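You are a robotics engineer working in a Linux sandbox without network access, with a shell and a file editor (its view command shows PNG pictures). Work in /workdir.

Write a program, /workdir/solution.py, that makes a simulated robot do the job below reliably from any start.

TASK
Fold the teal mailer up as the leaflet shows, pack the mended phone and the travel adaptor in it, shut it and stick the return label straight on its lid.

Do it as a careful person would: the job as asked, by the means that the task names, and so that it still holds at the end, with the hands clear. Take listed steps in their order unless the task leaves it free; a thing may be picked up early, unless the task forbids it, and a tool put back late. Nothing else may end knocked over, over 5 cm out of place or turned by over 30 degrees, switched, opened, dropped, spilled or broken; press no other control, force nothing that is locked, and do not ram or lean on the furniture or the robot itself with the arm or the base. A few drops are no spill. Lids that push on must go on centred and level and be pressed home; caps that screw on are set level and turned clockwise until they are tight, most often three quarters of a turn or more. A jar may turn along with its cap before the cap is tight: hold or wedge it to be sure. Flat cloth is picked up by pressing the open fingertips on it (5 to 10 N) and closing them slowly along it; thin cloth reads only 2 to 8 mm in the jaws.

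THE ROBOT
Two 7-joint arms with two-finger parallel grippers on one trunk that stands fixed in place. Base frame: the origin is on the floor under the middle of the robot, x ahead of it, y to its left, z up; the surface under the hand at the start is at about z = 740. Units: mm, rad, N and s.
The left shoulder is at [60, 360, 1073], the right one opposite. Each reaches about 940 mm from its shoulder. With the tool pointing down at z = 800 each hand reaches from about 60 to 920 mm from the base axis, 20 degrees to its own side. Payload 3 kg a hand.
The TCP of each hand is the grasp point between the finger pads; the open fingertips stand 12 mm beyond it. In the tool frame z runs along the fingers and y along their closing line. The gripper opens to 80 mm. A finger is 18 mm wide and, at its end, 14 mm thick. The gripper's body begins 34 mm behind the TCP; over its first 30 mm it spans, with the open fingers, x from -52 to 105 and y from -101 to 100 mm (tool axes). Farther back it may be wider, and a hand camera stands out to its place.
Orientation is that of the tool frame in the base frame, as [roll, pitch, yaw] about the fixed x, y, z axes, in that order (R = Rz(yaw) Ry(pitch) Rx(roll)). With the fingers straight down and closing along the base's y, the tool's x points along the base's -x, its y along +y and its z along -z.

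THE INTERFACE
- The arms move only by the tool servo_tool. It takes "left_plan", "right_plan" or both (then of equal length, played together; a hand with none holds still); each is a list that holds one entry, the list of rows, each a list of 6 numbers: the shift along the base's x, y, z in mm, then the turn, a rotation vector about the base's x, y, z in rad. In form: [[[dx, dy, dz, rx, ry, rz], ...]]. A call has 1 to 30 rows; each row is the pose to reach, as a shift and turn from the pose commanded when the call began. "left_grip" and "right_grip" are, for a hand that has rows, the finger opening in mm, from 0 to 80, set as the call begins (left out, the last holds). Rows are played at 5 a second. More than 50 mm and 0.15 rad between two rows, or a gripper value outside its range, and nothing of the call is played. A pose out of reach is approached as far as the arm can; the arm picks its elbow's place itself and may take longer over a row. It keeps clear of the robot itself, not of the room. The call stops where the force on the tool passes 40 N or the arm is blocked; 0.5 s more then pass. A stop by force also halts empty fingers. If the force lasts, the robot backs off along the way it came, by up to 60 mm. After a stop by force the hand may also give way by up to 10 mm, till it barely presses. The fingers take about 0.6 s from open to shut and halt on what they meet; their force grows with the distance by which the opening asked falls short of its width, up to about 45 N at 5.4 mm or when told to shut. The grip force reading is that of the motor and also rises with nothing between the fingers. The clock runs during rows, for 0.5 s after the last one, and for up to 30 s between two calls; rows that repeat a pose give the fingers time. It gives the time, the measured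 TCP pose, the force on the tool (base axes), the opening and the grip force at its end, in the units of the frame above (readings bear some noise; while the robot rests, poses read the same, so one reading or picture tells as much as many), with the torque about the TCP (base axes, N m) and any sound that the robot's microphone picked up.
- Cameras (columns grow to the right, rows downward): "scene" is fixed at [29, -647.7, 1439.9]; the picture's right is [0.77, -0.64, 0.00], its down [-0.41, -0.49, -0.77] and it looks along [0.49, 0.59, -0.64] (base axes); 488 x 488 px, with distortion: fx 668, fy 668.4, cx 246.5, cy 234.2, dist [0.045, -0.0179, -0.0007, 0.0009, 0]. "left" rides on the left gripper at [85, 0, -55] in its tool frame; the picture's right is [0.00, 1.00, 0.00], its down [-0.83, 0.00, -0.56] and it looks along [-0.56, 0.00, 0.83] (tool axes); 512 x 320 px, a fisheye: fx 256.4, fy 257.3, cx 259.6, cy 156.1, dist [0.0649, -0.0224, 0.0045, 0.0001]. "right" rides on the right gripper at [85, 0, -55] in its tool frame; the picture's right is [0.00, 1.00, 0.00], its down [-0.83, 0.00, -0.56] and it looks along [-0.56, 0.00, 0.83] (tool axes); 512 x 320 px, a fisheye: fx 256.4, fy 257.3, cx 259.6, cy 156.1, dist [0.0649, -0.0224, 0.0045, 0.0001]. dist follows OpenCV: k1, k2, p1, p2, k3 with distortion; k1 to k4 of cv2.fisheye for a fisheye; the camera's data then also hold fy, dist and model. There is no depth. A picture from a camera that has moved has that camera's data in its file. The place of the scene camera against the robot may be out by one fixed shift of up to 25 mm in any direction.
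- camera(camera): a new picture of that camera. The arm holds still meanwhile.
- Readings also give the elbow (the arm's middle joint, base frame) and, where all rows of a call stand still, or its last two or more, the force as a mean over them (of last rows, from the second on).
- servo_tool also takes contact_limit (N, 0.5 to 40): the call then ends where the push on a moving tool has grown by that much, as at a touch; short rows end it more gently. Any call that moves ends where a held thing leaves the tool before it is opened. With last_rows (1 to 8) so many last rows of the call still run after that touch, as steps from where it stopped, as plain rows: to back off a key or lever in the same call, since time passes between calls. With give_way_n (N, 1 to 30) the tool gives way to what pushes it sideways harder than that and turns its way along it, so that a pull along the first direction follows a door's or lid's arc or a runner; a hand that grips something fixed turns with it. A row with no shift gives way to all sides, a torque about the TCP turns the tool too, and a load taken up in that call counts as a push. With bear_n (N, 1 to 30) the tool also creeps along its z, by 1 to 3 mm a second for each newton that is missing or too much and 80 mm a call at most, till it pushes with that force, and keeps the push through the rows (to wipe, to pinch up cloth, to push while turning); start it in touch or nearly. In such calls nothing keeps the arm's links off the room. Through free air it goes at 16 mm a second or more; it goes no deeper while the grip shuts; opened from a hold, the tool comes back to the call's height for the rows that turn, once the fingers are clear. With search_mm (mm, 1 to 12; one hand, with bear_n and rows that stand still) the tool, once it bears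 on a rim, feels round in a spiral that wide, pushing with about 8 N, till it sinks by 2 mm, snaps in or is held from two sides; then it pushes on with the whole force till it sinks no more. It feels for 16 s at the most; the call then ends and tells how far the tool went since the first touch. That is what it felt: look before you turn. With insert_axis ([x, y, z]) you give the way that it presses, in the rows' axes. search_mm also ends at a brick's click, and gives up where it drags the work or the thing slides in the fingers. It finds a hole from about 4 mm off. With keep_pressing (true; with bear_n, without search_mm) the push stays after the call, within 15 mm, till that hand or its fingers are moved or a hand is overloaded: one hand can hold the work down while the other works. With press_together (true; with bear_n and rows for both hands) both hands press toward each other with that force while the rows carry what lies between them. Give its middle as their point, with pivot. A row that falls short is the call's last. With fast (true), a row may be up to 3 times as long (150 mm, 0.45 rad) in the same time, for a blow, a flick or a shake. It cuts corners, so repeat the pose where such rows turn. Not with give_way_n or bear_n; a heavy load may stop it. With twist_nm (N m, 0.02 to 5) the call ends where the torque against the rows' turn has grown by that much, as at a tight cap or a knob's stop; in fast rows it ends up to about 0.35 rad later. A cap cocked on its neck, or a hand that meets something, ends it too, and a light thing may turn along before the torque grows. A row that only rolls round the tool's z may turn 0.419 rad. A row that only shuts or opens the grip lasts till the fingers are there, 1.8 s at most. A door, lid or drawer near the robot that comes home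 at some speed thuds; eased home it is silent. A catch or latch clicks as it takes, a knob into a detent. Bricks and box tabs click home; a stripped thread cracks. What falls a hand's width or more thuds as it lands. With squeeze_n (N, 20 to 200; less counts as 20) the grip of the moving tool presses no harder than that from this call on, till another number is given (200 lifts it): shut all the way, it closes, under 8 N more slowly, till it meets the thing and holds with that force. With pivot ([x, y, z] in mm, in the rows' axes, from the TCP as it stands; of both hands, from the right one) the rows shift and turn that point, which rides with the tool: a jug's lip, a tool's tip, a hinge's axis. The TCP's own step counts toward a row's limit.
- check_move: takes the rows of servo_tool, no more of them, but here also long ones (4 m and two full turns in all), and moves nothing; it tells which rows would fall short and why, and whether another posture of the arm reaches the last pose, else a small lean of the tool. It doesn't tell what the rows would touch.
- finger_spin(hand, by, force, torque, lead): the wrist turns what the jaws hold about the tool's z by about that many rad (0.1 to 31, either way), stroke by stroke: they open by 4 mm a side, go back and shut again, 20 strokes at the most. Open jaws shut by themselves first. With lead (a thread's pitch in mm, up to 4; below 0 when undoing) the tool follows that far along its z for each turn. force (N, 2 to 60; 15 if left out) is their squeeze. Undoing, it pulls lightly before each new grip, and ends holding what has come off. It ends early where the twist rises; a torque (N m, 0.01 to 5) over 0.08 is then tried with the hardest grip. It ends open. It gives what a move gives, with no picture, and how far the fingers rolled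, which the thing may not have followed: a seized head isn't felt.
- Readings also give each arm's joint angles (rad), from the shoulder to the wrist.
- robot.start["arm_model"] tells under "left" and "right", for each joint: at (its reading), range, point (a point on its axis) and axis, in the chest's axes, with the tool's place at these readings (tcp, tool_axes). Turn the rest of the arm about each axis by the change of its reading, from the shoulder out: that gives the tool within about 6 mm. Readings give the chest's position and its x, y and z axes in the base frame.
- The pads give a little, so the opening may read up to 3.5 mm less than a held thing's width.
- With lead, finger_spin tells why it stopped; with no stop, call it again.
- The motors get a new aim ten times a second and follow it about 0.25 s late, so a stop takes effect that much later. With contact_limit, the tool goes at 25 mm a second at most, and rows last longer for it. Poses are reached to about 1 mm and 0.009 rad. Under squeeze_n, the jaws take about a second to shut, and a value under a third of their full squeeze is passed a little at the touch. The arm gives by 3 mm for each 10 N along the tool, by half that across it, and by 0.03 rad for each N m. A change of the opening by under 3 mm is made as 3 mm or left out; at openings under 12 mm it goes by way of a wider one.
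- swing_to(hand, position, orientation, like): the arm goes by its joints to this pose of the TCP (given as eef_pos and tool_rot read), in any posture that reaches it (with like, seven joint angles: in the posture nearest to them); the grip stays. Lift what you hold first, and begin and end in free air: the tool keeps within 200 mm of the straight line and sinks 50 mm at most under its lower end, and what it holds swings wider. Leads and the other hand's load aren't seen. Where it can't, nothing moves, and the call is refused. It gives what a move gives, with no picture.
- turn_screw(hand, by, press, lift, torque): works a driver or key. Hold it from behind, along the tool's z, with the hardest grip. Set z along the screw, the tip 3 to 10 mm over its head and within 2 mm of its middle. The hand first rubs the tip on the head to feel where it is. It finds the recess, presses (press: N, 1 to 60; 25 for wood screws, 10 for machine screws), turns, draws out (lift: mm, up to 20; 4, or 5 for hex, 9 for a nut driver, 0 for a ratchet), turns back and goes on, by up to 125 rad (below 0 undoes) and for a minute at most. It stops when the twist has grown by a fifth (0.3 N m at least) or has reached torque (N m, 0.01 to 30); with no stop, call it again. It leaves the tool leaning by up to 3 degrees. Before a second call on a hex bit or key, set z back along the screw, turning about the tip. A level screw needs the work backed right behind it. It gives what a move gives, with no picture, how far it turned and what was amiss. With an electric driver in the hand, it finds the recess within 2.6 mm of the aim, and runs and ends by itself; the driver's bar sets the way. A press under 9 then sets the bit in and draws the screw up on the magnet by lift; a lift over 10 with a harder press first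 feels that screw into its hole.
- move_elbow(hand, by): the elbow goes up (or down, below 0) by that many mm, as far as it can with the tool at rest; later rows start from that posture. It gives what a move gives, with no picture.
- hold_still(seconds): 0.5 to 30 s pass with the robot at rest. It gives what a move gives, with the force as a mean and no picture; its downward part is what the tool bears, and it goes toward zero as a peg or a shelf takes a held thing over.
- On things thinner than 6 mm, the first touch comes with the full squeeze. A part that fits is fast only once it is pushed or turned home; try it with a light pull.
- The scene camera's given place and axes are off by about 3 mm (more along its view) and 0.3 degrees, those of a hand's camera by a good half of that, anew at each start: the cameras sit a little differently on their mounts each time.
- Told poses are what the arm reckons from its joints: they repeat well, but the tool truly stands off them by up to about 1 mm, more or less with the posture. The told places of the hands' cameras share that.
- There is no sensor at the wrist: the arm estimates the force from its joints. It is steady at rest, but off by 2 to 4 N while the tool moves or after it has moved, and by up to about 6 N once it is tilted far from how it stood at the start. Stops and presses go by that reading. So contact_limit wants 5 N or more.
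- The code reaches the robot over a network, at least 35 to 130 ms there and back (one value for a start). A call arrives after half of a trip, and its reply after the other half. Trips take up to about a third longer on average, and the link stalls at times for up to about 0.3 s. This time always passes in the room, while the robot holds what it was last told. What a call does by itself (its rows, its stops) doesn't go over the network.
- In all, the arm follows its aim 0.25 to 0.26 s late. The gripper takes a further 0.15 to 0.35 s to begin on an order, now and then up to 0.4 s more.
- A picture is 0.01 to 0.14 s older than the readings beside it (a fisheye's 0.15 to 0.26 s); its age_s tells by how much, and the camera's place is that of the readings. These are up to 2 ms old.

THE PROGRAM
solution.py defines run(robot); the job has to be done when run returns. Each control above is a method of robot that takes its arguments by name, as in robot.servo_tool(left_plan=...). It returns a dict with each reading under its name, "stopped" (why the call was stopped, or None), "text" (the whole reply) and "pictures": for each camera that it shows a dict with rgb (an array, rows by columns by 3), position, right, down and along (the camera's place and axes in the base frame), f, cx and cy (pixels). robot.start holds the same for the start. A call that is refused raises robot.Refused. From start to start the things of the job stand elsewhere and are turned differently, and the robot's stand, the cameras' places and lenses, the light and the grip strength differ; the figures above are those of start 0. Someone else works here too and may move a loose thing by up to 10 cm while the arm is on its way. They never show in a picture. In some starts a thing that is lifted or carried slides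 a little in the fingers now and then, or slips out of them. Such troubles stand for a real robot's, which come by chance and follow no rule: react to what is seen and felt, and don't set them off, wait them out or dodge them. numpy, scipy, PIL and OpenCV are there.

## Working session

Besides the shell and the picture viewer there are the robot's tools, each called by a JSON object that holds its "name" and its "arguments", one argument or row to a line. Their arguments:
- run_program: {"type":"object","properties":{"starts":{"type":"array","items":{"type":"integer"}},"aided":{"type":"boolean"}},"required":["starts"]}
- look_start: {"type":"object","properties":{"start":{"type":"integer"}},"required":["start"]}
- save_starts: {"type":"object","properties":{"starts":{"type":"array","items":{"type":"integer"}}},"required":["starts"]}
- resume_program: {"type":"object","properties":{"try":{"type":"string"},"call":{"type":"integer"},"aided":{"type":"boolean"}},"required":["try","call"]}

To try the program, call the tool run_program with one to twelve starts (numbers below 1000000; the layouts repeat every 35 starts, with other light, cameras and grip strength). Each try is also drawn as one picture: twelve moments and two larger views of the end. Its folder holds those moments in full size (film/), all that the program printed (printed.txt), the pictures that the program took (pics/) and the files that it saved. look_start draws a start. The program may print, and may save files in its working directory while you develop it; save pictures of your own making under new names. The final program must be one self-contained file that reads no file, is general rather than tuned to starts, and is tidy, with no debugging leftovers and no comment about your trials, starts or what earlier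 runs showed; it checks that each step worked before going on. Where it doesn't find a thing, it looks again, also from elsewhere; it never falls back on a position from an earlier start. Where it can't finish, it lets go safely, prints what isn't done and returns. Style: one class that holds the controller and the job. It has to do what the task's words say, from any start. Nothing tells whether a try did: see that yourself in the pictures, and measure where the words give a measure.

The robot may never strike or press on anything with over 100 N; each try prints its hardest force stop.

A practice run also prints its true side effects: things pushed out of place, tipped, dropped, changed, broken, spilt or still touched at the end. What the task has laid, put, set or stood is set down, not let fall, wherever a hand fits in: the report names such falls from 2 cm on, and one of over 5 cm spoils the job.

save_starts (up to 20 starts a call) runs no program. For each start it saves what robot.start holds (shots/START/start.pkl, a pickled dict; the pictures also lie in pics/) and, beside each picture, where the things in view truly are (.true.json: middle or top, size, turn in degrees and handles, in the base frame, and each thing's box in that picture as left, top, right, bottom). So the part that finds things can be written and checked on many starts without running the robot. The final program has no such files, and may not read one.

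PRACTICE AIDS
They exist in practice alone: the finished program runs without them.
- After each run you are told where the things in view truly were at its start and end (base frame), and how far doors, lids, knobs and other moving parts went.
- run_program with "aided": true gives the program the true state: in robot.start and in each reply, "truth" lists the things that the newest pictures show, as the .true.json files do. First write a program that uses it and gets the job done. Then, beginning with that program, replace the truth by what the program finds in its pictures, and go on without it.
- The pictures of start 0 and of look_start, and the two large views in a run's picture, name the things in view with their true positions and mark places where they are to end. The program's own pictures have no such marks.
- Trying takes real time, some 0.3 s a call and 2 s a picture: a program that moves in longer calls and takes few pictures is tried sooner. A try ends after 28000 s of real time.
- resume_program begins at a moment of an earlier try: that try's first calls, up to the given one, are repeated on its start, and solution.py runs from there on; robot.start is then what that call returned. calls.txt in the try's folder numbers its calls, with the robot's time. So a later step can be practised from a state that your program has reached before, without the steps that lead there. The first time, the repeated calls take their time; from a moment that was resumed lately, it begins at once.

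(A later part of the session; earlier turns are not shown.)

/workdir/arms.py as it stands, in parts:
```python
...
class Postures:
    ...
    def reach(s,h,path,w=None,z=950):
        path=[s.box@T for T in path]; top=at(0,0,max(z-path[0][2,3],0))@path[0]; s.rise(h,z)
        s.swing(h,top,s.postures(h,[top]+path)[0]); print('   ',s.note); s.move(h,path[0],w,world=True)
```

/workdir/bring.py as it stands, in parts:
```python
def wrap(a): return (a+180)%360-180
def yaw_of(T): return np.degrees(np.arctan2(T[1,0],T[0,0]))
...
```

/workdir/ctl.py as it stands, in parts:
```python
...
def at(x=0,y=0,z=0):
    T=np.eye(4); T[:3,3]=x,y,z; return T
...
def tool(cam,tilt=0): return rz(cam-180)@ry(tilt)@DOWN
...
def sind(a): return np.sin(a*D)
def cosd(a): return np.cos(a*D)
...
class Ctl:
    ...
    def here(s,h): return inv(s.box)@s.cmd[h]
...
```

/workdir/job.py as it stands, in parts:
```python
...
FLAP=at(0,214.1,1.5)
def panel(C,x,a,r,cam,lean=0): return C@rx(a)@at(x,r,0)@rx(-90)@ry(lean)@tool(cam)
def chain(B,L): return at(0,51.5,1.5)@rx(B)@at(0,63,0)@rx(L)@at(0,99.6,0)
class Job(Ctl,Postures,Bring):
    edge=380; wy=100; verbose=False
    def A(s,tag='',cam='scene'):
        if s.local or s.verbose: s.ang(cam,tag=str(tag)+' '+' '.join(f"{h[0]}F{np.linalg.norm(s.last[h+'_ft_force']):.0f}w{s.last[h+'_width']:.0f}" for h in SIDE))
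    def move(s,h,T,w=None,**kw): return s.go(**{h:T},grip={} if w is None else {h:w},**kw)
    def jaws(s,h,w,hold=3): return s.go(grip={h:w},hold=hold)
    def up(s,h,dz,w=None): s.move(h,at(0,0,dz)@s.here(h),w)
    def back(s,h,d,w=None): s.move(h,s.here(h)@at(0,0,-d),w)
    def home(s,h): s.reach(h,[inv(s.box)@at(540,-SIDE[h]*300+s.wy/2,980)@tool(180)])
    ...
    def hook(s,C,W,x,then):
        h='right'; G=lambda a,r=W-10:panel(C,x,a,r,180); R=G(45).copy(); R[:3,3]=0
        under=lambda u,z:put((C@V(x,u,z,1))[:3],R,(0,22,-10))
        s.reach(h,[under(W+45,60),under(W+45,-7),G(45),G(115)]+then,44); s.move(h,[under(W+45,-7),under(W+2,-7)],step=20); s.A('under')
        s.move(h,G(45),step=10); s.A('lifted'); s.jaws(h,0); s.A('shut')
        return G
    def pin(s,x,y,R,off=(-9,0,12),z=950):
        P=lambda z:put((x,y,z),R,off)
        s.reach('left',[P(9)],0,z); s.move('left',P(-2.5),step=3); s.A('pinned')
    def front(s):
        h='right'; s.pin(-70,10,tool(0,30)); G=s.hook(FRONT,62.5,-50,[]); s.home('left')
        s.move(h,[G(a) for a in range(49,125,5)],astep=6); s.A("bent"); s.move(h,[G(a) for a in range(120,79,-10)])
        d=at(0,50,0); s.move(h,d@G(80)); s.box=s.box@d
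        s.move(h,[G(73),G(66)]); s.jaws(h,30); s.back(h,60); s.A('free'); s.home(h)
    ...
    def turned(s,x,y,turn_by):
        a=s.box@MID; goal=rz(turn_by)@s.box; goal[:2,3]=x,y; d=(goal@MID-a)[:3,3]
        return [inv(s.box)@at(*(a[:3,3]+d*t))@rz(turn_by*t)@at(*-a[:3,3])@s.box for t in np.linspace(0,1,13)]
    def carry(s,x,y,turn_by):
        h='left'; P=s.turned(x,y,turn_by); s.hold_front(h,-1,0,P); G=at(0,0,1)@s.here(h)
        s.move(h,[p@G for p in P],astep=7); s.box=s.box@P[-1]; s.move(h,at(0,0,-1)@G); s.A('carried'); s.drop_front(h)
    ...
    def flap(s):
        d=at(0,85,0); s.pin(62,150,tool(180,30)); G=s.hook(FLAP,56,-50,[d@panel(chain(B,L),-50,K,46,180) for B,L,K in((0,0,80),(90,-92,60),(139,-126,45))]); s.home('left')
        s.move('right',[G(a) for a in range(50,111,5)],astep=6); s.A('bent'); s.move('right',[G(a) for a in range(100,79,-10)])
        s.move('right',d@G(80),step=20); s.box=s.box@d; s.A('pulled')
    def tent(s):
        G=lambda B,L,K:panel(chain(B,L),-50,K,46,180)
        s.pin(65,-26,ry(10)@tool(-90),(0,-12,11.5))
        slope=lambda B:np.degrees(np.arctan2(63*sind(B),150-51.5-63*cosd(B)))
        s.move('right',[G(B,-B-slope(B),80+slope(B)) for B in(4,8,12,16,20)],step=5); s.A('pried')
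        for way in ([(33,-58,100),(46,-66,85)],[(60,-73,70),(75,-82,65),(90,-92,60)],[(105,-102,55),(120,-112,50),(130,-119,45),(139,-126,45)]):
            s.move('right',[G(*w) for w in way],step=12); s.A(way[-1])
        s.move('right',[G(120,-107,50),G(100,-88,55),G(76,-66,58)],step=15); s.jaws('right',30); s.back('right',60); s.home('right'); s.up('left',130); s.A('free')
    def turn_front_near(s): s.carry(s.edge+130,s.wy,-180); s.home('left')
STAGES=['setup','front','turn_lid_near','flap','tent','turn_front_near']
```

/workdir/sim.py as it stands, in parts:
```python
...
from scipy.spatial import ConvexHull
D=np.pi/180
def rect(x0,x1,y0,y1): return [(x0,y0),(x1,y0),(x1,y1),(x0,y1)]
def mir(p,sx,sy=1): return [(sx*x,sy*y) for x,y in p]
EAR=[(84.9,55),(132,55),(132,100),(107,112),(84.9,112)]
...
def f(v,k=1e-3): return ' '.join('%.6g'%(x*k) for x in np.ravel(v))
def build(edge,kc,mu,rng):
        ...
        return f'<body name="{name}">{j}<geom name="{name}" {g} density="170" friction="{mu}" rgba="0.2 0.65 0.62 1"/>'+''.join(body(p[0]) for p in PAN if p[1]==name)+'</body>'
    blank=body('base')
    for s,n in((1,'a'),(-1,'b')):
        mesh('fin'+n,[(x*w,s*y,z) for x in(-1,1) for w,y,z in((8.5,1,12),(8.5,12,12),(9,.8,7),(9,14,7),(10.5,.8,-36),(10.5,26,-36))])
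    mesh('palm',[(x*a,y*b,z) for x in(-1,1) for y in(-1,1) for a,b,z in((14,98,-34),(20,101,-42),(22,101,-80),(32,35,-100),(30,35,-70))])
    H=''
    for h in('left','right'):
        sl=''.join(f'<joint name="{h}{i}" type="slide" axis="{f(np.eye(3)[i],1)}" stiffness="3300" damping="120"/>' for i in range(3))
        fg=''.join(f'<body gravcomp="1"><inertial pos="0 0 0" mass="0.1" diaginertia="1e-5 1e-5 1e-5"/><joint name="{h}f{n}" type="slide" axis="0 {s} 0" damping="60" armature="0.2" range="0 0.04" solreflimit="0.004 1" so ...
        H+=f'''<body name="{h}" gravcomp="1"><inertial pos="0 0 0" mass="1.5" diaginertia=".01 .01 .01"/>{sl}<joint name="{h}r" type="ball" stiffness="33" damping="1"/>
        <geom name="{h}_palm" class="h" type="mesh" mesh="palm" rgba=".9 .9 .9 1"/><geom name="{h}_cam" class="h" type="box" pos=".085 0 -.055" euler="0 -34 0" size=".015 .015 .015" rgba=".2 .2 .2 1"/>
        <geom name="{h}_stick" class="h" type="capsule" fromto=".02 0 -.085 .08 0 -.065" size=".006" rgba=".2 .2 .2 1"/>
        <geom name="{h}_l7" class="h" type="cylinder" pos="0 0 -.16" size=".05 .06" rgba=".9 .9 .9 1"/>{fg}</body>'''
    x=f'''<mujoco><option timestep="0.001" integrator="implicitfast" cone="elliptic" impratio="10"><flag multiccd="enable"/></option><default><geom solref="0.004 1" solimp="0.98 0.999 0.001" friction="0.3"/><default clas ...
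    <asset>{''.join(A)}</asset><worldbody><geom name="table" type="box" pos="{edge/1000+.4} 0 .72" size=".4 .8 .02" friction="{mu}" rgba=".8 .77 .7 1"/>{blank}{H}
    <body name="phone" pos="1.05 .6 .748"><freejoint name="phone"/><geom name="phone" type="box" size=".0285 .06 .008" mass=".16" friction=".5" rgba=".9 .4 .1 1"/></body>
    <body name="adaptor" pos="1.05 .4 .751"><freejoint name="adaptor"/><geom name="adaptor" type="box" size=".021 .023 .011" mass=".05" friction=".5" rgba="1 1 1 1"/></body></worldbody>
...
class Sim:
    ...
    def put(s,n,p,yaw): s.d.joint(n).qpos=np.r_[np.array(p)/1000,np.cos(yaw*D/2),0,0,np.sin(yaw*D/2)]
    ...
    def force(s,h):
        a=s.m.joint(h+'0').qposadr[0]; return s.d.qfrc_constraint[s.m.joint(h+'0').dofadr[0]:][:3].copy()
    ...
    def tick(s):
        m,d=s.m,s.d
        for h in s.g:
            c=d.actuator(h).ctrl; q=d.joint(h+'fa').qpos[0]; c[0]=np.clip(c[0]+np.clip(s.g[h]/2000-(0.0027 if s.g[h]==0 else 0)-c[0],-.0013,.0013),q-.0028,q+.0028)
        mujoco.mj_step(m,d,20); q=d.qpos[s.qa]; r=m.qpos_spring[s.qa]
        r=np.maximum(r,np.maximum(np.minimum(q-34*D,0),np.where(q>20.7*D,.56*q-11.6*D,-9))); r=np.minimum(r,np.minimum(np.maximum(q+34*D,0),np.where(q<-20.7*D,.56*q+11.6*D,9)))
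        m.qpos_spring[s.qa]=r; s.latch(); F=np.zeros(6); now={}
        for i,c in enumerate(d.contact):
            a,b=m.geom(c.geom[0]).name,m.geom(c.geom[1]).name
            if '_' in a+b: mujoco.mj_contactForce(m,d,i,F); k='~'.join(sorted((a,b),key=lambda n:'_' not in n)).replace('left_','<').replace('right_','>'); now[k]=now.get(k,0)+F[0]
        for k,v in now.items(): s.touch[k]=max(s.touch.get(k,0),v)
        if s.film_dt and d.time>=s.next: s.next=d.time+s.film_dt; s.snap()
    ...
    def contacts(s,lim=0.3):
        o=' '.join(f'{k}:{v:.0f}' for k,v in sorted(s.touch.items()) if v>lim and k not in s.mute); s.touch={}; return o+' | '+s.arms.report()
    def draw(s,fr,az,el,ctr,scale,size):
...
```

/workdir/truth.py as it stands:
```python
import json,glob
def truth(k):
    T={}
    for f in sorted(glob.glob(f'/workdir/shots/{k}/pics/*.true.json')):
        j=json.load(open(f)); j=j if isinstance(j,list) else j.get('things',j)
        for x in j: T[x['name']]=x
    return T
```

```bash
cd /workdir && cat > mom.py <<'EOF'
import sys,glob,pickle,numpy as np
np.set_printoptions(precision=2,suppress=True,linewidth=200)
L=pickle.load(open(glob.glob(f'runs/{int(sys.argv[1]):03d}_*')[0]+'/log.pkl','rb'))
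for n,rows,r in L:
    for a,b,cx in eval(sys.argv[2]):
        if a<=n<=b:
            h='right'; F=np.array(r[h+'_ft_force']); T=np.array(r[h+'_ft_torque']); p=np.array(r[h+'_eef_pos'])
            print(n,p,'F',F,'T',T,'M',T+np.cross((p-[cx,p[1],741.5])/1000,F),'lF',np.array(r['left_ft_force']))
EOF
python3 mom.py 42 "[(18,34,425),(34,34,475),(60,73,415),(73,86,330)]"
```

```text
18 [339.8  17.9 810.1] F [ 0.7 -1.4  1.5] T [ 0.22 -0.03  0.32] M [0.32 0.15 0.44] lF [-3.7  1.5 16. ]
19 [382.8  17.7 743.2] F [-1.6 -1.1  0.7] T [ 0.2  -0.05  0.13] M [ 0.2  -0.02  0.18] lF [-3.6  1.6 16. ]
21 [386.6  17.2 777.8] F [-1.  -2.5 -4.3] T [ 0.22 -0.07  0.21] M [ 0.31 -0.27  0.31] lF [-2.6  0.6 18.3]
23 [388.4  18.5 779.3] F [1.7 0.9 0.9] T [-0.04 -0.38  0.29] M [-0.07 -0.28  0.26] lF [-1.9 -0.3 15.8]
25 [387.4  18.1 779.7] F [-0.9 -0.9  3. ] T [-0.05 -0.39  0.35] M [-0.02 -0.31  0.38] lF [ 0.1  0.6 -0.1]
26 [387.4  18.  779.7] F [-1.3 -1.7  4.3] T [-0.04 -0.39  0.37] M [ 0.02 -0.28  0.43] lF [0.  0.8 0.1]
27 [387.4  18.  779.7] F [-1.1 -1.2  4.3] T [-0.02 -0.38  0.38] M [ 0.03 -0.26  0.43] lF [-1.7 -0.6  0.4]
28 [455.   18.  787.5] F [-0.8  0.4  8.6] T [-0.38 -0.19  0.01] M [-0.4  -0.48  0.02] lF [0.8 0.5 1. ]
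30 [415.1  19.1 796.7] F [-0.3 -0.2  9.8] T [ 0.56 -0.3  -0.01] M [ 0.57 -0.22 -0.01] lF [0.2 0.9 0.9]
31 [464.9  18.5 796.7] F [-4.4  0.6  8.7] T [-0.13 -0.37 -0.07] M [-0.16 -0.96 -0.05] lF [0.9 1.9 1.3]
32 [453.2  18.2 792.5] F [ 0.2 -0.7  6.6] T [ 0.13 -0.23 -0.15] M [ 0.17 -0.41 -0.17] lF [1.  1.2 0.3]
33 [453.   17.9 792.5] F [0.5 0.1 0. ] T [ 0.1  -0.13  0.03] M [ 0.09 -0.1   0.03] lF [ 1.5  0.6 -0.6]
34 [429.2  17.8 844.2] F [ 0.2 -0.1 -0.8] T [0.35 0.   0.18] M [0.36 0.02 0.18] lF [-0.5  0.9  2. ]
34 [429.2  17.8 844.2] F [ 0.2 -0.1 -0.8] T [0.35 0.   0.18] M [ 0.36 -0.02  0.18] lF [-0.5  0.9  2. ]
60 [336.2  19.5 808.9] F [ 0.2 -1.1  1.5] T [0.11 0.05 0.25] M [0.18 0.18 0.34] lF [-4.2  1.9 18.8]
61 [379.9  19.5 742.4] F [-0.9 -0.9  1.9] T [ 0.2  -0.22  0.28] M [ 0.2  -0.15  0.31] lF [-4.3  2.3 18.9]
63 [382.2  19.6 771.9] F [ 1.1 -3.2 -4.4] T [ 0.34 -0.16  0.19] M [ 0.44 -0.27  0.29] lF [-4.3  0.7 19.6]
65 [382.5  19.4 774.3] F [ 1.  -2.2  1.6] T [ 0.   -0.52  0.12] M [ 0.07 -0.44  0.19] lF [-1.7  1.6 17.6]
67 [382.3  19.6 774.3] F [ 0.3 -1.6  2.8] T [ 0.06 -0.55  0.18] M [ 0.11 -0.45  0.23] lF [-1.   1.2  1.2]
68 [382.3  19.6 774.2] F [ 0.4 -2.2  3.4] T [ 0.07 -0.57  0.19] M [ 0.14 -0.45  0.26] lF [-0.5  0.4  0.4]
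69 [382.3  19.6 774.2] F [ 0.5 -1.5  3.2] T [ 0.05 -0.58  0.16] M [ 0.1  -0.46  0.21] lF [0.1 0.6 1.4]
70 [431.   20.1 786.7] F [-1.1 -0.4  8.6] T [-0.42 -0.39  0.17] M [-0.4  -0.58  0.16] lF [-0.1 -1.   1. ]
72 [406.9  20.8 788.5] F [1.3 1.4 7.2] T [ 0.06 -0.08  0.01] M [-0.01  0.04 -0.  ] lF [ 0.8 -1.   1.1]
73 [322.2  19.3 786.6] F [ 1.7 -0.7  2.5] T [ 0.37 -0.13  0.03] M [0.4  0.18 0.09] lF [ 0.4 -0.2  1.7]
73 [322.2  19.3 786.6] F [ 1.7 -0.7  2.5] T [ 0.37 -0.13  0.03] M [ 0.4  -0.03  0.04] lF [ 0.4 -0.2  1.7]
75 [322.   19.7 786.5] F [-0.6  0.1  1.3] T [ 0.14 -0.3   0.13] M [ 0.14 -0.32  0.13] lF [-0.8 -0.1 -0.3]
76 [322.   19.7 786.5] F [0.1 0.4 1.1] T [ 0.12 -0.22  0.11] M [ 0.1  -0.21  0.11] lF [-0.3 -0.1  2.2]
77 [321.9  19.7 786.7] F [0.7 0.8 1.3] T [ 0.17 -0.3   0.12] M [ 0.13 -0.26  0.11] lF [-5.   1.5 13.5]
79 [333.4  20.4 762. ] F [-8.5 -1.8  6.5] T [ 0.05 -0.06 -0.02] M [ 0.09 -0.26 -0.03] lF [-5.7  2.5 17.4]
81 [329.9  18.6 793.6] F [-11.8  -5.7  -2.6] T [0.08 0.3  0.45] M [ 0.38 -0.32  0.45] lF [9.4 5.4 8.9]
83 [364.   19.8 840. ] F [-9.8 -5.4  2.6] T [0.17 0.19 0.72] M [ 0.7  -0.86  0.54] lF [5.4 3.2 9.1]
85 [411.3  19.8 845.5] F [-13.1  -6.4  10.4] T [-0.09  0.39  0.79] M [ 0.58 -1.82  0.27] lF [7.1 4.4 9.8]
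```

```bash
cd /workdir && python3 - <<'EOF'
s=open('/workdir/sim.py').read()
s=s.replace("kc=1.4","kc=KC").replace('mesh="fin{n}" friction="0.3"','mesh="fin{n}" friction="0.6"').replace("D=np.pi/180\n","D=np.pi/180\nimport os; KC=float(os.environ.get('KC',3))\n",1)
open('/workdir/sim.py','w').write(s)
s=open('/workdir/job.py').read()
a=s.index("    def pin("); b=s.index("    def front(")
s=s[:a]+'''    def pin(s,x,y,R,off=(-9,0,12),force=16,near=False):
        h='left'; P=lambda z:put((x,y,z),R,off)
        if near: s.move(h,[at(0,0,14)@s.here(h),P(9)],step=20)
        else: s.reach(h,[P(9)],0)
        free=s.last[h+'_ft_force'][2]; s.move(h,P(-1.5),step=3); s.move(h,P(-1.5-np.clip((force-s.last[h+'_ft_force'][2]+free)/3,0,5)),step=1.5); s.A('pinned')
'''+s[b:]
a=s.index("    def tent("); b=s.index("    def turn_front_near(")
s=s[:a]+'''    def tent(s):
        G=lambda B,L,K:panel(chain(B,L),KX,K,46,180); h='right'
        s.pin(PX,32,tool(-90),(0,0,12),24)
        slope=lambda B:np.degrees(np.arctan2(63*sind(B),150-51.5-63*cosd(B)))
        s.move(h,[G(B,-B-slope(B),80+slope(B)) for B in(4,8,12,16,20,24)],step=5); s.A('pried')
        s.move(h,[G(36,-66,100),G(50,-76,90)],step=10); s.A(50); s.move(h,[G(68,-90,80)],step=10); s.A(68)
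        s.move(h,[G(50,-66,75),G(32,-44,65)],step=15); s.A('eased'); s.pin(PX,-20,tool(-90),(0,0,12),24,True)
        for way in ([(50,-62,65),(70,-80,65),(90,-94,60)],[(105,-104,55),(120,-113,50),(132,-121,45),(146,-130,45)]):
            s.move(h,[G(*w) for w in way],step=12); s.A(way[-1])
        s.move(h,[G(120,-107,50),G(100,-88,55),G(76,-66,58)],step=15); s.jaws(h,30); s.back(h,60); s.home(h); s.up('left',130); s.A('free')
'''+s[b:]
s=s.replace("G=s.hook(FLAP,56,-50,[d@panel(chain(B,L),-50,","G=s.hook(FLAP,56,KX,[d@panel(chain(B,L),KX,").replace("class Job(","KX,PX=-40,25\nclass Job(")
open('/workdir/job.py','w').write(s)
EOF
python3 off.py 1 5 | cut -c1-260 | grep -v margin
```

```text
== front
[5] pinned lF16w-0 rF0w80 | base [ 0.  -0.   1.5] yaw -90.0 tilt 0 | <fina~base:8 <finb~base:8 | l:j4 0.44 r:j4 0.98 gap 150CP
[9] under lF16w-0 rF0w44 | base [-0.  -0.   1.5] yaw -90.0 tilt 0 | <fina~base:8 <finb~base:8 | l:j4 0.61 r:j4 0.54 gap 69CP
[11] lifted lF18w-0 rF4w44 F=20 lbe=2 lW=2 lO=2 | base [0.1 0.4 4.8] yaw -89.8 tilt 2 | <fina~base:10 <finb~base:9 >fina~F:3 | l:j4 0.61 r:j4 0.69 gap 68CP
[13] shut lF16w-0 rF2w2 F=44 lbe=2 lW=2 lO=3 | base [0.2 1.1 1.5] yaw -89.4 tilt 0 | <fina~base:11 <finb~base:13 >fina~F:3 | l:j4 0.61 r:j4 0.69 gap 71CP
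[18] bent lF0w-0 rF7w2 F=122 lbe=2 lW=2 | base [0.4 0.8 1.9] yaw -89.5 tilt 0 | <fina~base:4 <finb~base:0 | l:j4 0.44 r:j2 0.45 gap 65CP
[24] free lF0w-0 rF0w30 F=65 lbe=2 lW=2 | base [1.1 0.3 1.8] yaw -90.0 tilt 0 |  | l:j4 0.62 r:j2 0.52 gap 150PL
== turn_lid_near
[31] round lF0w66 rF0w30 F=65 lbe=2 lW=2 | base [1.1 0.3 1.7] yaw -90.0 tilt 0 |  | l:j4 0.38 r:j4 0.71 gap 181PP
[33] held lF7w2 rF0w30 B=2 F=87 lbe=2 lW=2 | base [-0.1 -0.4  1.5] yaw -90.0 tilt 0 | <finb~F:18 | l:j4 0.42 r:j4 0.71 gap 270WP
[37] carried lF5w2 rF0w30 B=2 F=87 lbe=2 lW=2 | base [0.6 0.9 1.5] yaw 89.7 tilt 0 |  | l:j7 0.38 r:j4 0.71 gap 77LP
[42] sense F=61 lbe=2 lW=2 | base [-0.5  2.3  2.4] yaw 92.1 tilt 1 | <finb~F:6 | l:j7 0.35 r:j4 0.71 gap 146FP
== flap
[48] pinned lF16w-0 rF0w30 F=61 lbe=2 lW=2 | base [-0.  -0.   2.4] yaw 92.1 tilt 1 | <fina~L:8 <finb~L:8 | l:j7 0.31 r:j4 0.71 gap 153CP
[52] under lF16w-0 rF0w44 F=60 lbe=2 lW=2 | base [0.  0.  2.5] yaw 92.1 tilt 1 | <fina~L:8 <finb~L:8 | l:j4 0.61 r:j4 0.52 gap 55CP
[54] lifted lF18w-0 rF4w44 F=60 lbe=2 lW=2 K=21 | base [-0.1  0.1  3.4] yaw 92.0 tilt 1 | <fina~L:11 <finb~L:8 >fina~K:2 | l:j4 0.61 r:j4 0.69 gap 55CP
[56] shut lF16w-0 rF3w2 F=60 lbe=2 lW=2 K=44 | base [ 2.1 -1.5  2.5] yaw 92.9 tilt 1 | <fina~L:10 <finb~L:8 | l:j4 0.61 r:j4 0.69 gap 57CP
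[61] bent lF0w-0 rF6w2 F=60 lbe=2 K=108 | base [ 0.9 -1.2  2.4] yaw 92.5 tilt 1 | <fina~L:3 <finb~L:1 | l:j4 0.42 r:j2 0.57 gap 53CP
[64] pulled lF0w-0 rF3w2 F=60 lbe=2 K=79 | base [-0.9 -1.6  2.4] yaw 92.0 tilt 1 |  | l:j4 0.62 r:j2 0.64 gap 157PL
== tent
[69] pinned lF25w-0 rF3w2 F=60 lbe=2 K=79 | base [-0.9 -1.3  1.5] yaw 92.0 tilt 0 | <fina~base:13 <finb~base:12 | l:j4 0.67 r:j4 0.67 gap 64LP
[71] pried lF25w-0 rF24w2 B=17 F=60 lbe=2 L=-42 K=107 | base [-1.4 -0.9  1.6] yaw 91.7 tilt 0 | <fina~base:18 <finb~base:12 | l:j4 0.78 r:j4 0.67 gap 48LP
[73] 50 lF27w-0 rF18w2 B=38 F=60 lbe=2 L=-57 K=86 | base [ 0.7 -6.   1.5] yaw 92.9 tilt 0 | <fina~base:18 <finb~base:16 | l:j4 0.78 r:j4 0.66 gap 57LP
[75] 68 lF27w-0 rF17w2 B=57 F=60 lbe=2 L=-75 K=78 | base [ 0.7 -6.1  1.5] yaw 92.9 tilt 0 | <fina~base:14 <finb~base:13 | l:j4 0.78 r:j4 0.64 gap 66LP
[77] eased lF26w-0 rF2w2 B=26 F=60 lbe=2 L=-33 K=60 | base [ 0.2 -4.6  1.5] yaw 92.4 tilt 0 | <fina~base:14 <finb~base:13 | l:j4 0.78 r:j4 0.59 gap 77LP
[81] pinned lF25w-0 rF0w2 B=25 F=58 lbe=2 L=-33 K=60 | base [-0.2 -4.2  1.5] yaw 92.3 tilt 0 | <cam~F:1 <fina~base:13 <finb~base:12 | l:j4 0.76 r:j4 0.59 gap 110LP
[83] (90, -94, 60) lF26w-0 rF16w2 B=78 F=58 lbe=2 L=-80 K=60 | base [ 0.  -6.5  1.5] yaw 92.8 tilt 0 | <fina~base:13 <finb~base:13 | l:j2 0.89 r:j4 0.59 gap 97WP
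[85] (146, -130, 45) lF25w-0 rF20w2 B=129 F=58 L=-118 K=52 | base [ 0.  -7.2  1.5] yaw 93.0 tilt 0 | <fina~base:13 <finb~base:13 | l:j2 0.89 r:j4 0.64 gap 37WP
[93] free lF0w-0 rF0w30 B=67 F=58 L=-55 K=55 | base [ 0.1 -6.2  1.5] yaw 92.7 tilt 0 | <fina~base:13 <finb~base:13 | l:j4 0.83 r:j4 0.57 gap 44WP
== turn_front_near
[98] round lF0w66 rF0w30 B=67 F=58 L=-55 K=54 | base [ 0.1 -6.2  1.5] yaw 92.7 tilt 0 |  | l:j7 0.46 r:j4 0.71 gap 106CP
[100] held lF15w2 rF0w30 B=62 F=87 L=-55 K=54 | base [-3.7 -0.6  1.5] yaw 92.0 tilt 0 | <finb~F:29 | l:j7 0.53 r:j4 0.71 gap 125WP
[104] carried lF9w2 rF0w30 B=62 F=87 L=-55 K=54 | base [-3.3  0.7  1.5] yaw -87.6 tilt 0 |  | l:j4 0.49 r:j4 0.71 gap 75LP
[109] sense B=61 F=60 L=-55 K=54 | base [-5.2  2.2  1.5] yaw -86.0 tilt 0 | <finb~F:6 | l:j4 0.37 r:j4 0.71 gap 268WP
```

```bash
cd /workdir && python3 - <<'EOF'
s=open('/workdir/job.py').read()
s=s.replace("h='left'; P=s.turned(x,y,turn_by)","h='left'; P=s.turned(x,y,turn_by+wrap(turn_by/2-turn_by-yaw_of(s.box)))")
s=s.replace("s.move(h,[G(*w) for w in way],step=12); s.A(way[-1])","s.move(h,[at(0,-w[0]/14,0)@G(*w) for w in way],step=12); s.A(way[-1])")
s=s.replace("s.move(h,[G(120,-107,50),G(100,-88,55),G(76,-66,58)],step=15)","s.move(h,[at(0,-5,0)@G(*w) for w in((120,-107,50),(100,-88,55),(76,-66,58))],step=15)")
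s=s.replace("s.pin(PX,-20,","s.pin(PX,-22,")
open('/workdir/job.py','w').write(s)
EOF
python3 off.py 1 5 | cut -c1-200 | grep -v margin | tail -12; python3 mk.py flap turn_front_near 42; python3 -c "
from truth import *
T=truth(15)
for n,t in T.items(): print(n,t['size'],{k:v for k,v in t.items() if k not in('name','centre','size','box','yaw','tilt','foot_top_z')})" | grep -i "left\|wall\|flap" | head -9
```

```text
[73] 50 lF27w-0 rF18w2 B=38 F=60 lbe=2 L=-57 K=86 | base [ 0.7 -6.   1.5] yaw 92.9 tilt 0 | <fina~base:18 <finb~base:16 | l:j4 0.78 r:j4 0.66 gap 57LP
[75] 68 lF27w-0 rF17w2 B=57 F=60 lbe=2 L=-75 K=78 | base [ 0.7 -6.1  1.5] yaw 92.9 tilt 0 | <fina~base:14 <finb~base:13 | l:j4 0.78 r:j4 0.64 gap 66LP
[77] eased lF26w-0 rF2w2 B=26 F=60 lbe=2 L=-33 K=60 | base [ 0.2 -4.6  1.5] yaw 92.4 tilt 0 | <fina~base:14 <finb~base:13 | l:j4 0.78 r:j4 0.59 gap 77LP
[81] pinned lF25w-0 rF0w2 B=25 F=58 lbe=2 L=-33 K=60 | base [-0.2 -4.2  1.5] yaw 92.3 tilt 0 | <cam~F:1 <fina~base:13 <finb~base:12 | l:j4 0.76 r:j4 0.59 gap 111LP
[83] (90, -94, 60) lF27w-0 rF16w2 B=83 F=58 lbe=2 L=-86 K=60 | base [ 0.  -6.7  1.5] yaw 92.8 tilt 0 | <fina~base:13 <finb~base:13 | l:j2 0.89 r:j4 0.60 gap 93WP
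[85] (146, -130, 45) lF25w-0 rF23w2 B=137 F=58 L=-123 K=49 | base [ 0.  -7.8  1.5] yaw 93.2 tilt 0 | <fina~base:13 <finb~base:13 | l:j2 0.89 r:j4 0.66 gap 30WP
[93] free lF0w-0 rF0w30 B=72 F=58 L=-60 K=55 | base [ 0.2 -6.5  1.5] yaw 92.8 tilt 0 | <fina~base:14 <finb~base:13 | l:j4 0.84 r:j4 0.58 gap 37WP
== turn_front_near
[98] round lF0w66 rF0w30 B=72 F=58 L=-60 K=55 | base [ 0.2 -6.5  1.5] yaw 92.8 tilt 0 |  | l:j7 0.46 r:j4 0.71 gap 106CP
[100] held lF15w2 rF0w30 B=67 F=87 L=-59 K=55 | base [-3.1 -0.4  1.5] yaw 91.9 tilt 0 | <finb~F:29 | l:j7 0.53 r:j4 0.71 gap 125WP
[104] carried lF9w2 rF0w30 B=66 F=87 L=-58 K=55 | base [-2.8  0.7  1.5] yaw -89.7 tilt 0 |  | l:j4 0.49 r:j4 0.71 gap 75LP
[109] sense B=66 F=60 L=-58 K=55 | base [-4.8  2.6  1.5] yaw -87.9 tilt 0 | <finb~F:6 | l:j4 0.37 r:j4 0.71 gap 269WP
resume 042_start33 call 53Traceback (most recent call last):
  File "<string>", line 4, in <module>
    for n,t in T.items(): print(n,t['size'],{k:v for k,v in t.items() if k not in('name','centre','size','box','yaw','tilt','foot_top_z')})
                                  ~^^^^^^^^
KeyError: 'size'
```

{"name": "resume_program", "arguments": {
  "try": "042_start33",
  "call": 53,
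  "aided": true
}}

```text
start 33: the program ran to its end; ended at 125 s after 31 calls; force stops 1, the hardest at 40 N; side effects: ret box is still touched; ret box flap is still touched; picture: runs/043_start33/film.png
truly, at the start (base frame, mm): teal mailer middle [545.0, 33.0, 741.0], turned -99.0 degrees; mended phone middle [655.0, 378.0, 748.0], turned 86.0 degrees; teal mailer inside top [549.0, 32.0, 743.0], turned -99.0 degrees; travel adaptor middle [496.0, 517.0, 751.0], turned 148.0 degrees; return label middle [546.0, -275.0, 815.0], turned -81.0 degrees; label feeder middle [596.0, -267.0, 777.0], turned -81.0 degrees; teal mailer right lid wing middle [692.0, -92.0, 741.0], turned to 0.0 degrees (shut 90.0, open 0.0); teal mailer right back ear middle [609.0, -86.0, 741.0], turned to 0.0 degrees (shut 90.0, open 0.0); teal mailer right wall top middle [521.0, -120.0, 741.0], turned to -0.0 degrees (shut 90.0, open 0.0); teal mailer right outer wall middle [526.0, -86.0, 741.0], turned to -0.0 degrees (shut 90.0, open 0.0); teal mailer right inner wall middle [516.0, -154.0, 741.0], turned to -0.0 degrees (shut 90.0, open 0.0); teal mailer lid middle [707.0, 7.0, 741.0], turned to -0.0 degrees (shut 90.0, open 0.0); teal mailer left inner wall middle [574.0, 219.0, 741.0], turned to -0.0 degrees (shut 90.0, open 0.0); teal mailer back wall middle [627.0, 20.0, 741.0], turned to -0.0 degrees (shut 90.0, open 0.0); teal mailer left wall top middle [569.0, 186.0, 741.0], turned to -0.0 degrees (shut 90.0, open 0.0); teal mailer tuck flap middle [784.0, -5.0, 741.0], turned to -0.0 degrees (shut 90.0, open 0.0)
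truly, at the end (base frame, mm): teal mailer middle [552.0, 65.0, 743.0], turned 89.0 degrees; mended phone middle [655.0, 378.0, 748.0], turned 86.0 degrees; teal mailer inside top [548.0, 65.0, 744.0], turned 89.0 degrees; travel adaptor middle [496.0, 517.0, 751.0], turned 148.0 degrees; return label middle [546.0, -275.0, 815.0], turned -81.0 degrees; teal mailer tuck flap middle [339.0, 67.0, 748.0], turned to 98.2 degrees (shut 90.0, open 0.0); teal mailer back wall middle [469.0, 66.0, 751.0], turned to 11.6 degrees (shut 90.0, open 0.0); teal mailer lid middle [392.0, 67.0, 739.0], turned to -34.3 degrees (shut 90.0, open 0.0); teal mailer right back ear middle [472.0, 173.0, 751.0], turned to 1.3 degrees (shut 90.0, open 0.0); teal mailer left lid wing middle [391.0, -33.0, 739.0], turned to 1.1 degrees (shut 90.0, open 0.0); teal mailer right outer wall middle [553.0, 185.0, 743.0], turned to 0.0 degrees (shut 90.0, open 0.0); teal mailer front wall middle [621.0, 64.0, 767.0], turned to 55.2 degrees (shut 90.0, open 0.0); teal mailer right wall top middle [553.0, 220.0, 744.0], turned to 0.1 degrees (shut 90.0, open 0.0); teal mailer right front ear middle [621.0, 172.0, 767.0], turned to 1.1 degrees (shut 90.0, open 0.0); teal mailer right lid wing middle [393.0, 167.0, 740.0], turned to 1.4 degrees (shut 90.0, open 0.0); teal mailer left back ear middle [470.0, -42.0, 750.0], turned to 0.9 degrees (shut 90.0, open 0.0)
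truly, parts that move: teal mailer right lid wing turns from 90 (shut) to 0 (open) degrees: 0 at the start, 0 to 2.2 on the way, 1.4 at the end; teal mailer right back ear turns from 90 (shut) to 0 (open) degrees: 0 at the start, 0 to 2.8 on the way, 1.3 at the end; teal mailer right wall top turns from 90 (shut) to 0 (open) degrees: -0 at the start, -0.1 to 0.1 on the way, 0.1 at the end; teal mailer right outer wall turns from 90 (shut) to 0 (open) degrees: -0 at the start, -0 to 2.6 on the way, 0 at the end; teal mailer right inner wall turns from 90 (shut) to 0 (open) degrees: -0 at the start, -0.1 to -0 on the way, -0.1 at the end; teal mailer lid turns from 90 (shut) to 0 (open) degrees: -0 at the start, -42.1 to 0.4 on the way, -34.3 at the end; teal mailer left inner wall turns from 90 (shut) to 0 (open) degrees: -0 at the start, -0 to -0 on the way, 0 at the end; teal mailer back wall turns from 90 (shut) to 0 (open) degrees: -0 at the start, -0.1 to 15.5 on the way, 11.6 at the end
== flap 53 79
    left margin 0.40 out 325 [-0.05, -0.07, 0.47, 2.53, 0.92, 0.65, 1.25]
[59] pinned lF15w0 rF0w30 | base [-0.  0.  2.] yaw 90.0 tilt 0
    right margin 0.40 out 257 [-0.55, 0.5, 1.71, 2.55, -1.59, 1.15, 0.67]
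[63] under lF15w0 rF2w44 | base [-0.  0.  2.] yaw 90.0 tilt 0
[65] lifted lF15w0 rF5w44 rbe=3 rW=2 rO=3 K=17 | base [-0. -1.  6.] yaw 91.0 tilt 3
[67] shut lF15w0 rF4w3 K=44 | base [-0. -2.  2.] yaw 91.0 tilt 0
    left margin 0.40 out 330 [-0.04, -0.07, 0.1, 2.41, 0.01, 0.8, 0.05]
[72] bent lF1w0 rF6w3 K=110 | base [-2.  0.  2.] yaw 90.0 tilt 0
[75] pulled lF1w0 rF2w3 L=-2 K=81 | base [-4. -1.  2.] yaw 90.0 tilt 0
== tent 75 112
    left margin 0.40 out 330 [-0.32, 0.14, 0.85, 2.29, -0.15, 0.76, -2.5]
[80] pinned lF25w0 rF1w3 F=55 K=81 | base [-4. -1.  1.] yaw 90.0 tilt 0
[82] pried lF25w0 rF17w3 B=16 F=55 L=-42 K=109 | base [-4. -1.  1.] yaw 90.0 tilt 0
   # 83 ['stopped in row 2 (left hand): the force on the tool passed its limit at 40 N (the readings are from after the stop); the commanded pose is now the measured one']
HALT stopped in row 2 (left hand): the force on the tool passed its limit at 40 N (the readings are from after the stop); the commanded pose is now the measured one olution.py", line 226, in tent
[83]  l p [25.6 29.3 17.4] e [ 0.6 -2.7 11.1] F [5.2 4.5 7.1] w 0.6 r p [-40.1 208.9  28. ] e [0. 0. 0.] F [1.1 3.7 8.8] w 2.9
[84]  B=12 F=55 L=-34 K=98 | base [-5. -9.  3.] yaw 89.0 tilt 1
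```

```bash
cd /workdir && python3 - <<'EOF'
s=open('/workdir/sim.py').read()
s=s.replace("        for k,v in now.items():","        for h in s.g: f=s.force(h); now[h[0]+'F']=np.linalg.norm(f); now[h[0]+'H']=np.linalg.norm(f[:2])\n        for k,v in now.items():")
s=s.replace("if v>lim and k not in s.mute)","if v>(lim if '~' in k else 8) and k not in s.mute)").replace("os.environ.get('KC',3)","os.environ.get('KC',3.3)")
open('/workdir/sim.py','w').write(s)
s=open('/workdir/job.py').read()
a=s.index("    def tent("); b=s.index("    def turn_front_near(")
s=s[:a]+'''    def tent(s):
        G=lambda B,slope,hand,push=0:at(0,-push,0)@panel(chain(B,slope-B),KX,hand-slope,46,180); h='right'
        s.pin(PX,32,tool(-90),(0,0,12),20)
        lever=lambda B,deep:G(B,-np.degrees(np.arctan2(63*sind(B),150-51.5-63*cosd(B)))-deep,48)
        s.move(h,[lever(B,B/6) for B in(4,8,12,16,20,24)],step=5); s.A('pried')
        s.move(h,[lever(B,4) for B in(30,36,42,48)],step=4); s.A(48); s.move(h,[G(62,-25,48)],step=6); s.A(62)
        s.move(h,[G(50,-15,48),G(30,-8,48)],step=15); s.A('eased'); s.pin(PX,-22,tool(-90),(0,0,12),20,True)
        for way in ([(50,0,48,2),(70,15,52,4),(90,25,58,6)],[(105,25,60,7),(120,25,60,8),(133,24,60,9),(146,22,60,10)]):
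            s.move(h,[G(*w) for w in way],step=10); s.A(way[-1])
        s.move(h,[G(120,22,60,6),G(100,22,65,4),G(76,20,72,2)],step=15); s.jaws(h,30); s.back(h,60); s.home(h); s.up('left',130); s.A('free')
'''+s[b:]
s=s.replace("s.move('right',[G(a) for a in range(100,79,-10)])\n        s.move('right',d@G(80),step=20)","s.move('right',[G(a) for a in range(100,59,-10)])\n        s.move('right',d@G(55),step=20)").replace("((0,0,80),(90,-92,60),(139,-126,45))","((0,0,55),(30,-70,88),(90,-65,33),(146,-124,38))")
open('/workdir/job.py','w').write(s)
EOF
python3 off.py 1 4 | cut -c1-250 | grep -v margin | tail -12
```

```text
[61] bent lF0w-0 rF6w2 F=60 lbe=3 lfe=-3 lW=2 lO=2 K=108 | base [ 1.2 -1.4  2.5] yaw 92.6 tilt 1 | <fina~L:3 <finb~L:1 | l:j4 0.42 r:j2 0.57 gap 53CP
[64] pulled lF0w-0 rF0w2 F=60 lbe=3 lfe=-3 lW=2 lO=2 K=56 | base [-1.  -0.6  1.6] yaw 92.1 tilt 0 |  | l:j4 0.62 r:j4 0.60 gap 157PL
== tent
[69] pinned lF20w-0 rF0w2 F=60 lbe=3 lfe=-3 lW=2 lO=2 K=56 | base [-1.  -0.6  1.5] yaw 92.1 tilt 0 | <fina~base:10 <finb~base:10 lF:20 | l:j4 0.67 r:j4 0.60 gap 116LP
[71] pried lF24w-0 rF27w2 B=19 F=60 lbe=3 lfe=-3 lW=2 lO=2 L=-50 K=80 | base [-2.   1.1  2.8] yaw 91.5 tilt 1 | <fina~base:22 <finb~base:10 lF:24 rF:30 rH:27 | l:j4 0.77 r:j4 0.60 gap 109LP
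[73] 48 lF22w-0 rF30w2 B=39 F=60 lbe=3 lfe=-3 lO=2 L=-76 K=87 | base [-1.6 -2.8  1.8] yaw 91.9 tilt 0 | <fina~base:25 <finb~base:9 lF:25 rF:32 rH:32 | l:j4 0.77 r:j4 0.66 gap 86LP
[75] 62 lF24w-0 rF14w2 B=52 F=60 lbe=3 lfe=-3 lO=2 L=-72 K=70 | base [-0.4 -5.6  1.5] yaw 92.6 tilt 0 | <fina~base:13 <finb~base:11 lF:25 lH:12 rF:30 rH:30 | l:j4 0.77 r:j4 0.62 gap 86LP
[77] eased lF21w-0 rF5w2 B=26 F=60 lbe=3 lfe=-3 lO=2 L=-30 K=52 | base [-0.9 -2.9  1.5] yaw 92.1 tilt 0 | <fina~base:11 <finb~base:11 lF:24 lH:11 rF:12 rH:12 | l:j4 0.77 r:j4 0.58 gap 100LP
[81] pinned lF20w-0 rF0w2 B=25 F=59 lbe=2 lfe=-3 lO=2 L=-30 K=52 | base [-1.1 -1.5  1.5] yaw 92.1 tilt 0 | <fina~base:10 <finb~base:10 lF:20 | l:j4 0.76 r:j4 0.58 gap 124LP
[83] (90, 25, 58, 6) lF22w-0 rF16w2 B=83 F=59 lbe=2 lfe=-3 lO=2 L=-54 K=31 | base [-0.9 -3.8  1.5] yaw 92.5 tilt 0 | <fina~base:11 <finb~base:10 lF:22 rF:17 rH:15 | l:j2 0.89 r:j4 0.57 gap 81WP
[85] (146, 22, 60, 10) lF21w-0 rF24w2 B=138 F=59 lfe=-3 L=-115 K=39 | base [-0.9 -4.9  1.5] yaw 92.9 tilt 0 | <fina~base:11 <finb~base:11 lF:23 lH:9 rF:26 rH:21 | l:j2 0.89 r:j4 0.65 gap 29WP
[93] free lF0w-0 rF0w30 B=72 F=59 lfe=-3 L=-48 K=48 | base [-0.8 -3.2  1.5] yaw 92.4 tilt 0 | <fina~base:11 <finb~base:11 lF:23 lH:8 rF:21 rH:17 | l:j4 0.84 r:j4 0.60 gap 36WP
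```

```bash
cd /workdir && python3 - <<'EOF'
s=open('/workdir/job.py').read()
a=s.index("    def tent("); b=s.index("    def turn_front_near(")
s=s[:a]+'''    def tent(s):
        G=lambda B,slope,hand,push=0:at(0,-push,0)@panel(chain(B,slope-B),KX,hand-slope,46,180); h='right'
        s.pin(PX,-4,tool(90,30),force=22)
        s.move(h,[G(0,10,50),G(15,33,65),G(35,55,82)],step=20); s.A(35); s.move(h,[G(50,70,96),G(66,86,110)],step=20); s.A(66)
        s.move(h,[G(50,62,90),G(36,40,72),G(28,22,55)],step=20); s.A('straight'); s.move(h,[G(24,8,42),G(24,-4,42),G(26,-12,42)],step=12); s.A('tent')
        for way in ([(36,-10,42,1),(50,0,44,2)],[(70,15,50,4),(90,25,58,6)],[(105,25,60,7),(120,25,60,8),(133,24,60,9),(146,22,60,10)]):
            s.move(h,[G(*w) for w in way],step=10); s.A(way[-1])
        s.move(h,[G(120,22,60,6),G(100,22,65,4),G(76,20,72,2)],step=15); s.jaws(h,30); s.back(h,60); s.home(h); s.up('left',130); s.A('free')
'''+s[b:]
s=s.replace("((0,0,55),(30,-70,88),(90,-65,33),(146,-124,38))","((0,0,55),(66,20,24),(26,-38,54),(90,-65,33),(146,-124,38))").replace("d=at(0,85,0)","d=at(0,100,0)")
open('/workdir/job.py','w').write(s)
EOF
python3 off.py 3 4 180,5,.7,60 | cut -c1-250 | tail -14
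```

```text
[61] bent lF0w-0 rF6w2 F=60 lbe=3 lfe=-3 lW=2 lO=2 K=108 | base [ 1.2 -1.4  2.5] yaw 92.6 tilt 1 | <fina~L:3 <finb~L:1 | l:j4 0.42 r:j2 0.57 gap 53CP
[64] pulled lF0w-0 rF0w2 F=60 lbe=3 lfe=-3 lW=2 lO=2 K=56 | base [-1.  -0.6  1.6] yaw 92.1 tilt 0 | rF:10 | l:j4 0.62 r:j4 0.58 gap 157PL
== tent
    left margin 0.40 out 330 [-0.13, 0.37, 0.58, 1.94, 0.05, 1.35, 0.48]
[69] pinned lF23w-0 rF0w2 F=60 lbe=3 lfe=-3 lW=2 lO=2 K=56 | base [-1.  -0.6  1.5] yaw 92.1 tilt 0 | <fina~base:11 <finb~base:11 lF:23 | l:j2 0.97 r:j4 0.58 gap 132CP
[71] 35 lF23w-0 rF4w2 B=36 F=60 lbe=3 lfe=-3 lW=2 lO=2 L=16 K=31 | base [-1.  -1.2  1.5] yaw 92.3 tilt 0 | <fina~base:11 <finb~base:12 lF:23 rF:10 rH:9 | l:j2 0.97 r:j4 0.55 gap 93FP
[73] 66 lF23w-0 rF4w2 B=65 F=60 lbe=3 lfe=-3 lO=2 L=20 K=27 | base [-0.9 -1.3  1.5] yaw 92.3 tilt 0 | <fina~base:11 <finb~base:12 lF:23 | l:j2 0.97 r:j4 0.73 gap 18WP
[75] straight lF23w-0 rF1w2 B=24 F=60 lbe=3 lfe=-3 lO=2 K=32 | base [-0.9 -1.4  1.5] yaw 92.3 tilt 0 | <fina~base:11 <finb~base:12 lF:23 rF:8 | l:j2 0.97 r:j4 0.54 gap 29WP
[77] tent lF23w-0 rF13w2 B=14 F=60 lbe=3 lfe=-3 lO=2 L=-19 K=48 | base [-0.7 -2.4  1.5] yaw 92.5 tilt 0 | <fina~base:11 <finb~base:12 lF:23 rF:14 rH:14 | l:j2 0.97 r:j4 0.53 gap 152CP
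[79] (50, 0, 44, 2) lF25w-0 rF18w2 B=37 F=60 lbe=2 lfe=-3 lO=2 L=-31 K=40 | base [-0.2 -4.5  1.5] yaw 92.7 tilt 0 | <fina~base:11 <finb~base:12 lF:25 lH:10 rF:20 rH:19 | l:j2 0.97 r:j4 0.55 gap 150CP
[81] (90, 25, 58, 6) lF24w-0 rF19w2 B=82 F=60 lbe=2 lfe=-3 lO=2 L=-55 K=33 | base [-0.2 -5.1  1.5] yaw 92.9 tilt 0 | <fina~base:10 <finb~base:12 lF:25 lH:10 rF:22 rH:20 | l:j2 0.97 r:j4 0.55 gap 107CT
[83] (146, 22, 60, 10) lF25w-0 rF25w2 B=139 F=60 lfe=-3 L=-117 K=40 | base [-0.2 -5.8  1.5] yaw 93.2 tilt 0 | <fina~base:11 <finb~base:12 lF:25 lH:9 rF:27 rH:22 | l:j2 0.97 r:j4 0.62 gap 56CT
    right margin 0.40 out 330 [-1.38, 0.56, 1.66, 2.33, -0.69, 0.99, 0.72]
[91] free lF0w-0 rF0w30 B=72 F=60 lfe=-3 L=-50 K=49 | base [-0.3 -4.2  1.5] yaw 92.7 tilt 0 | <fina~base:11 <finb~base:12 lF:25 lH:9 rF:21 rH:18 | l:j2 0.97 r:j4 0.57 gap 64CT
```

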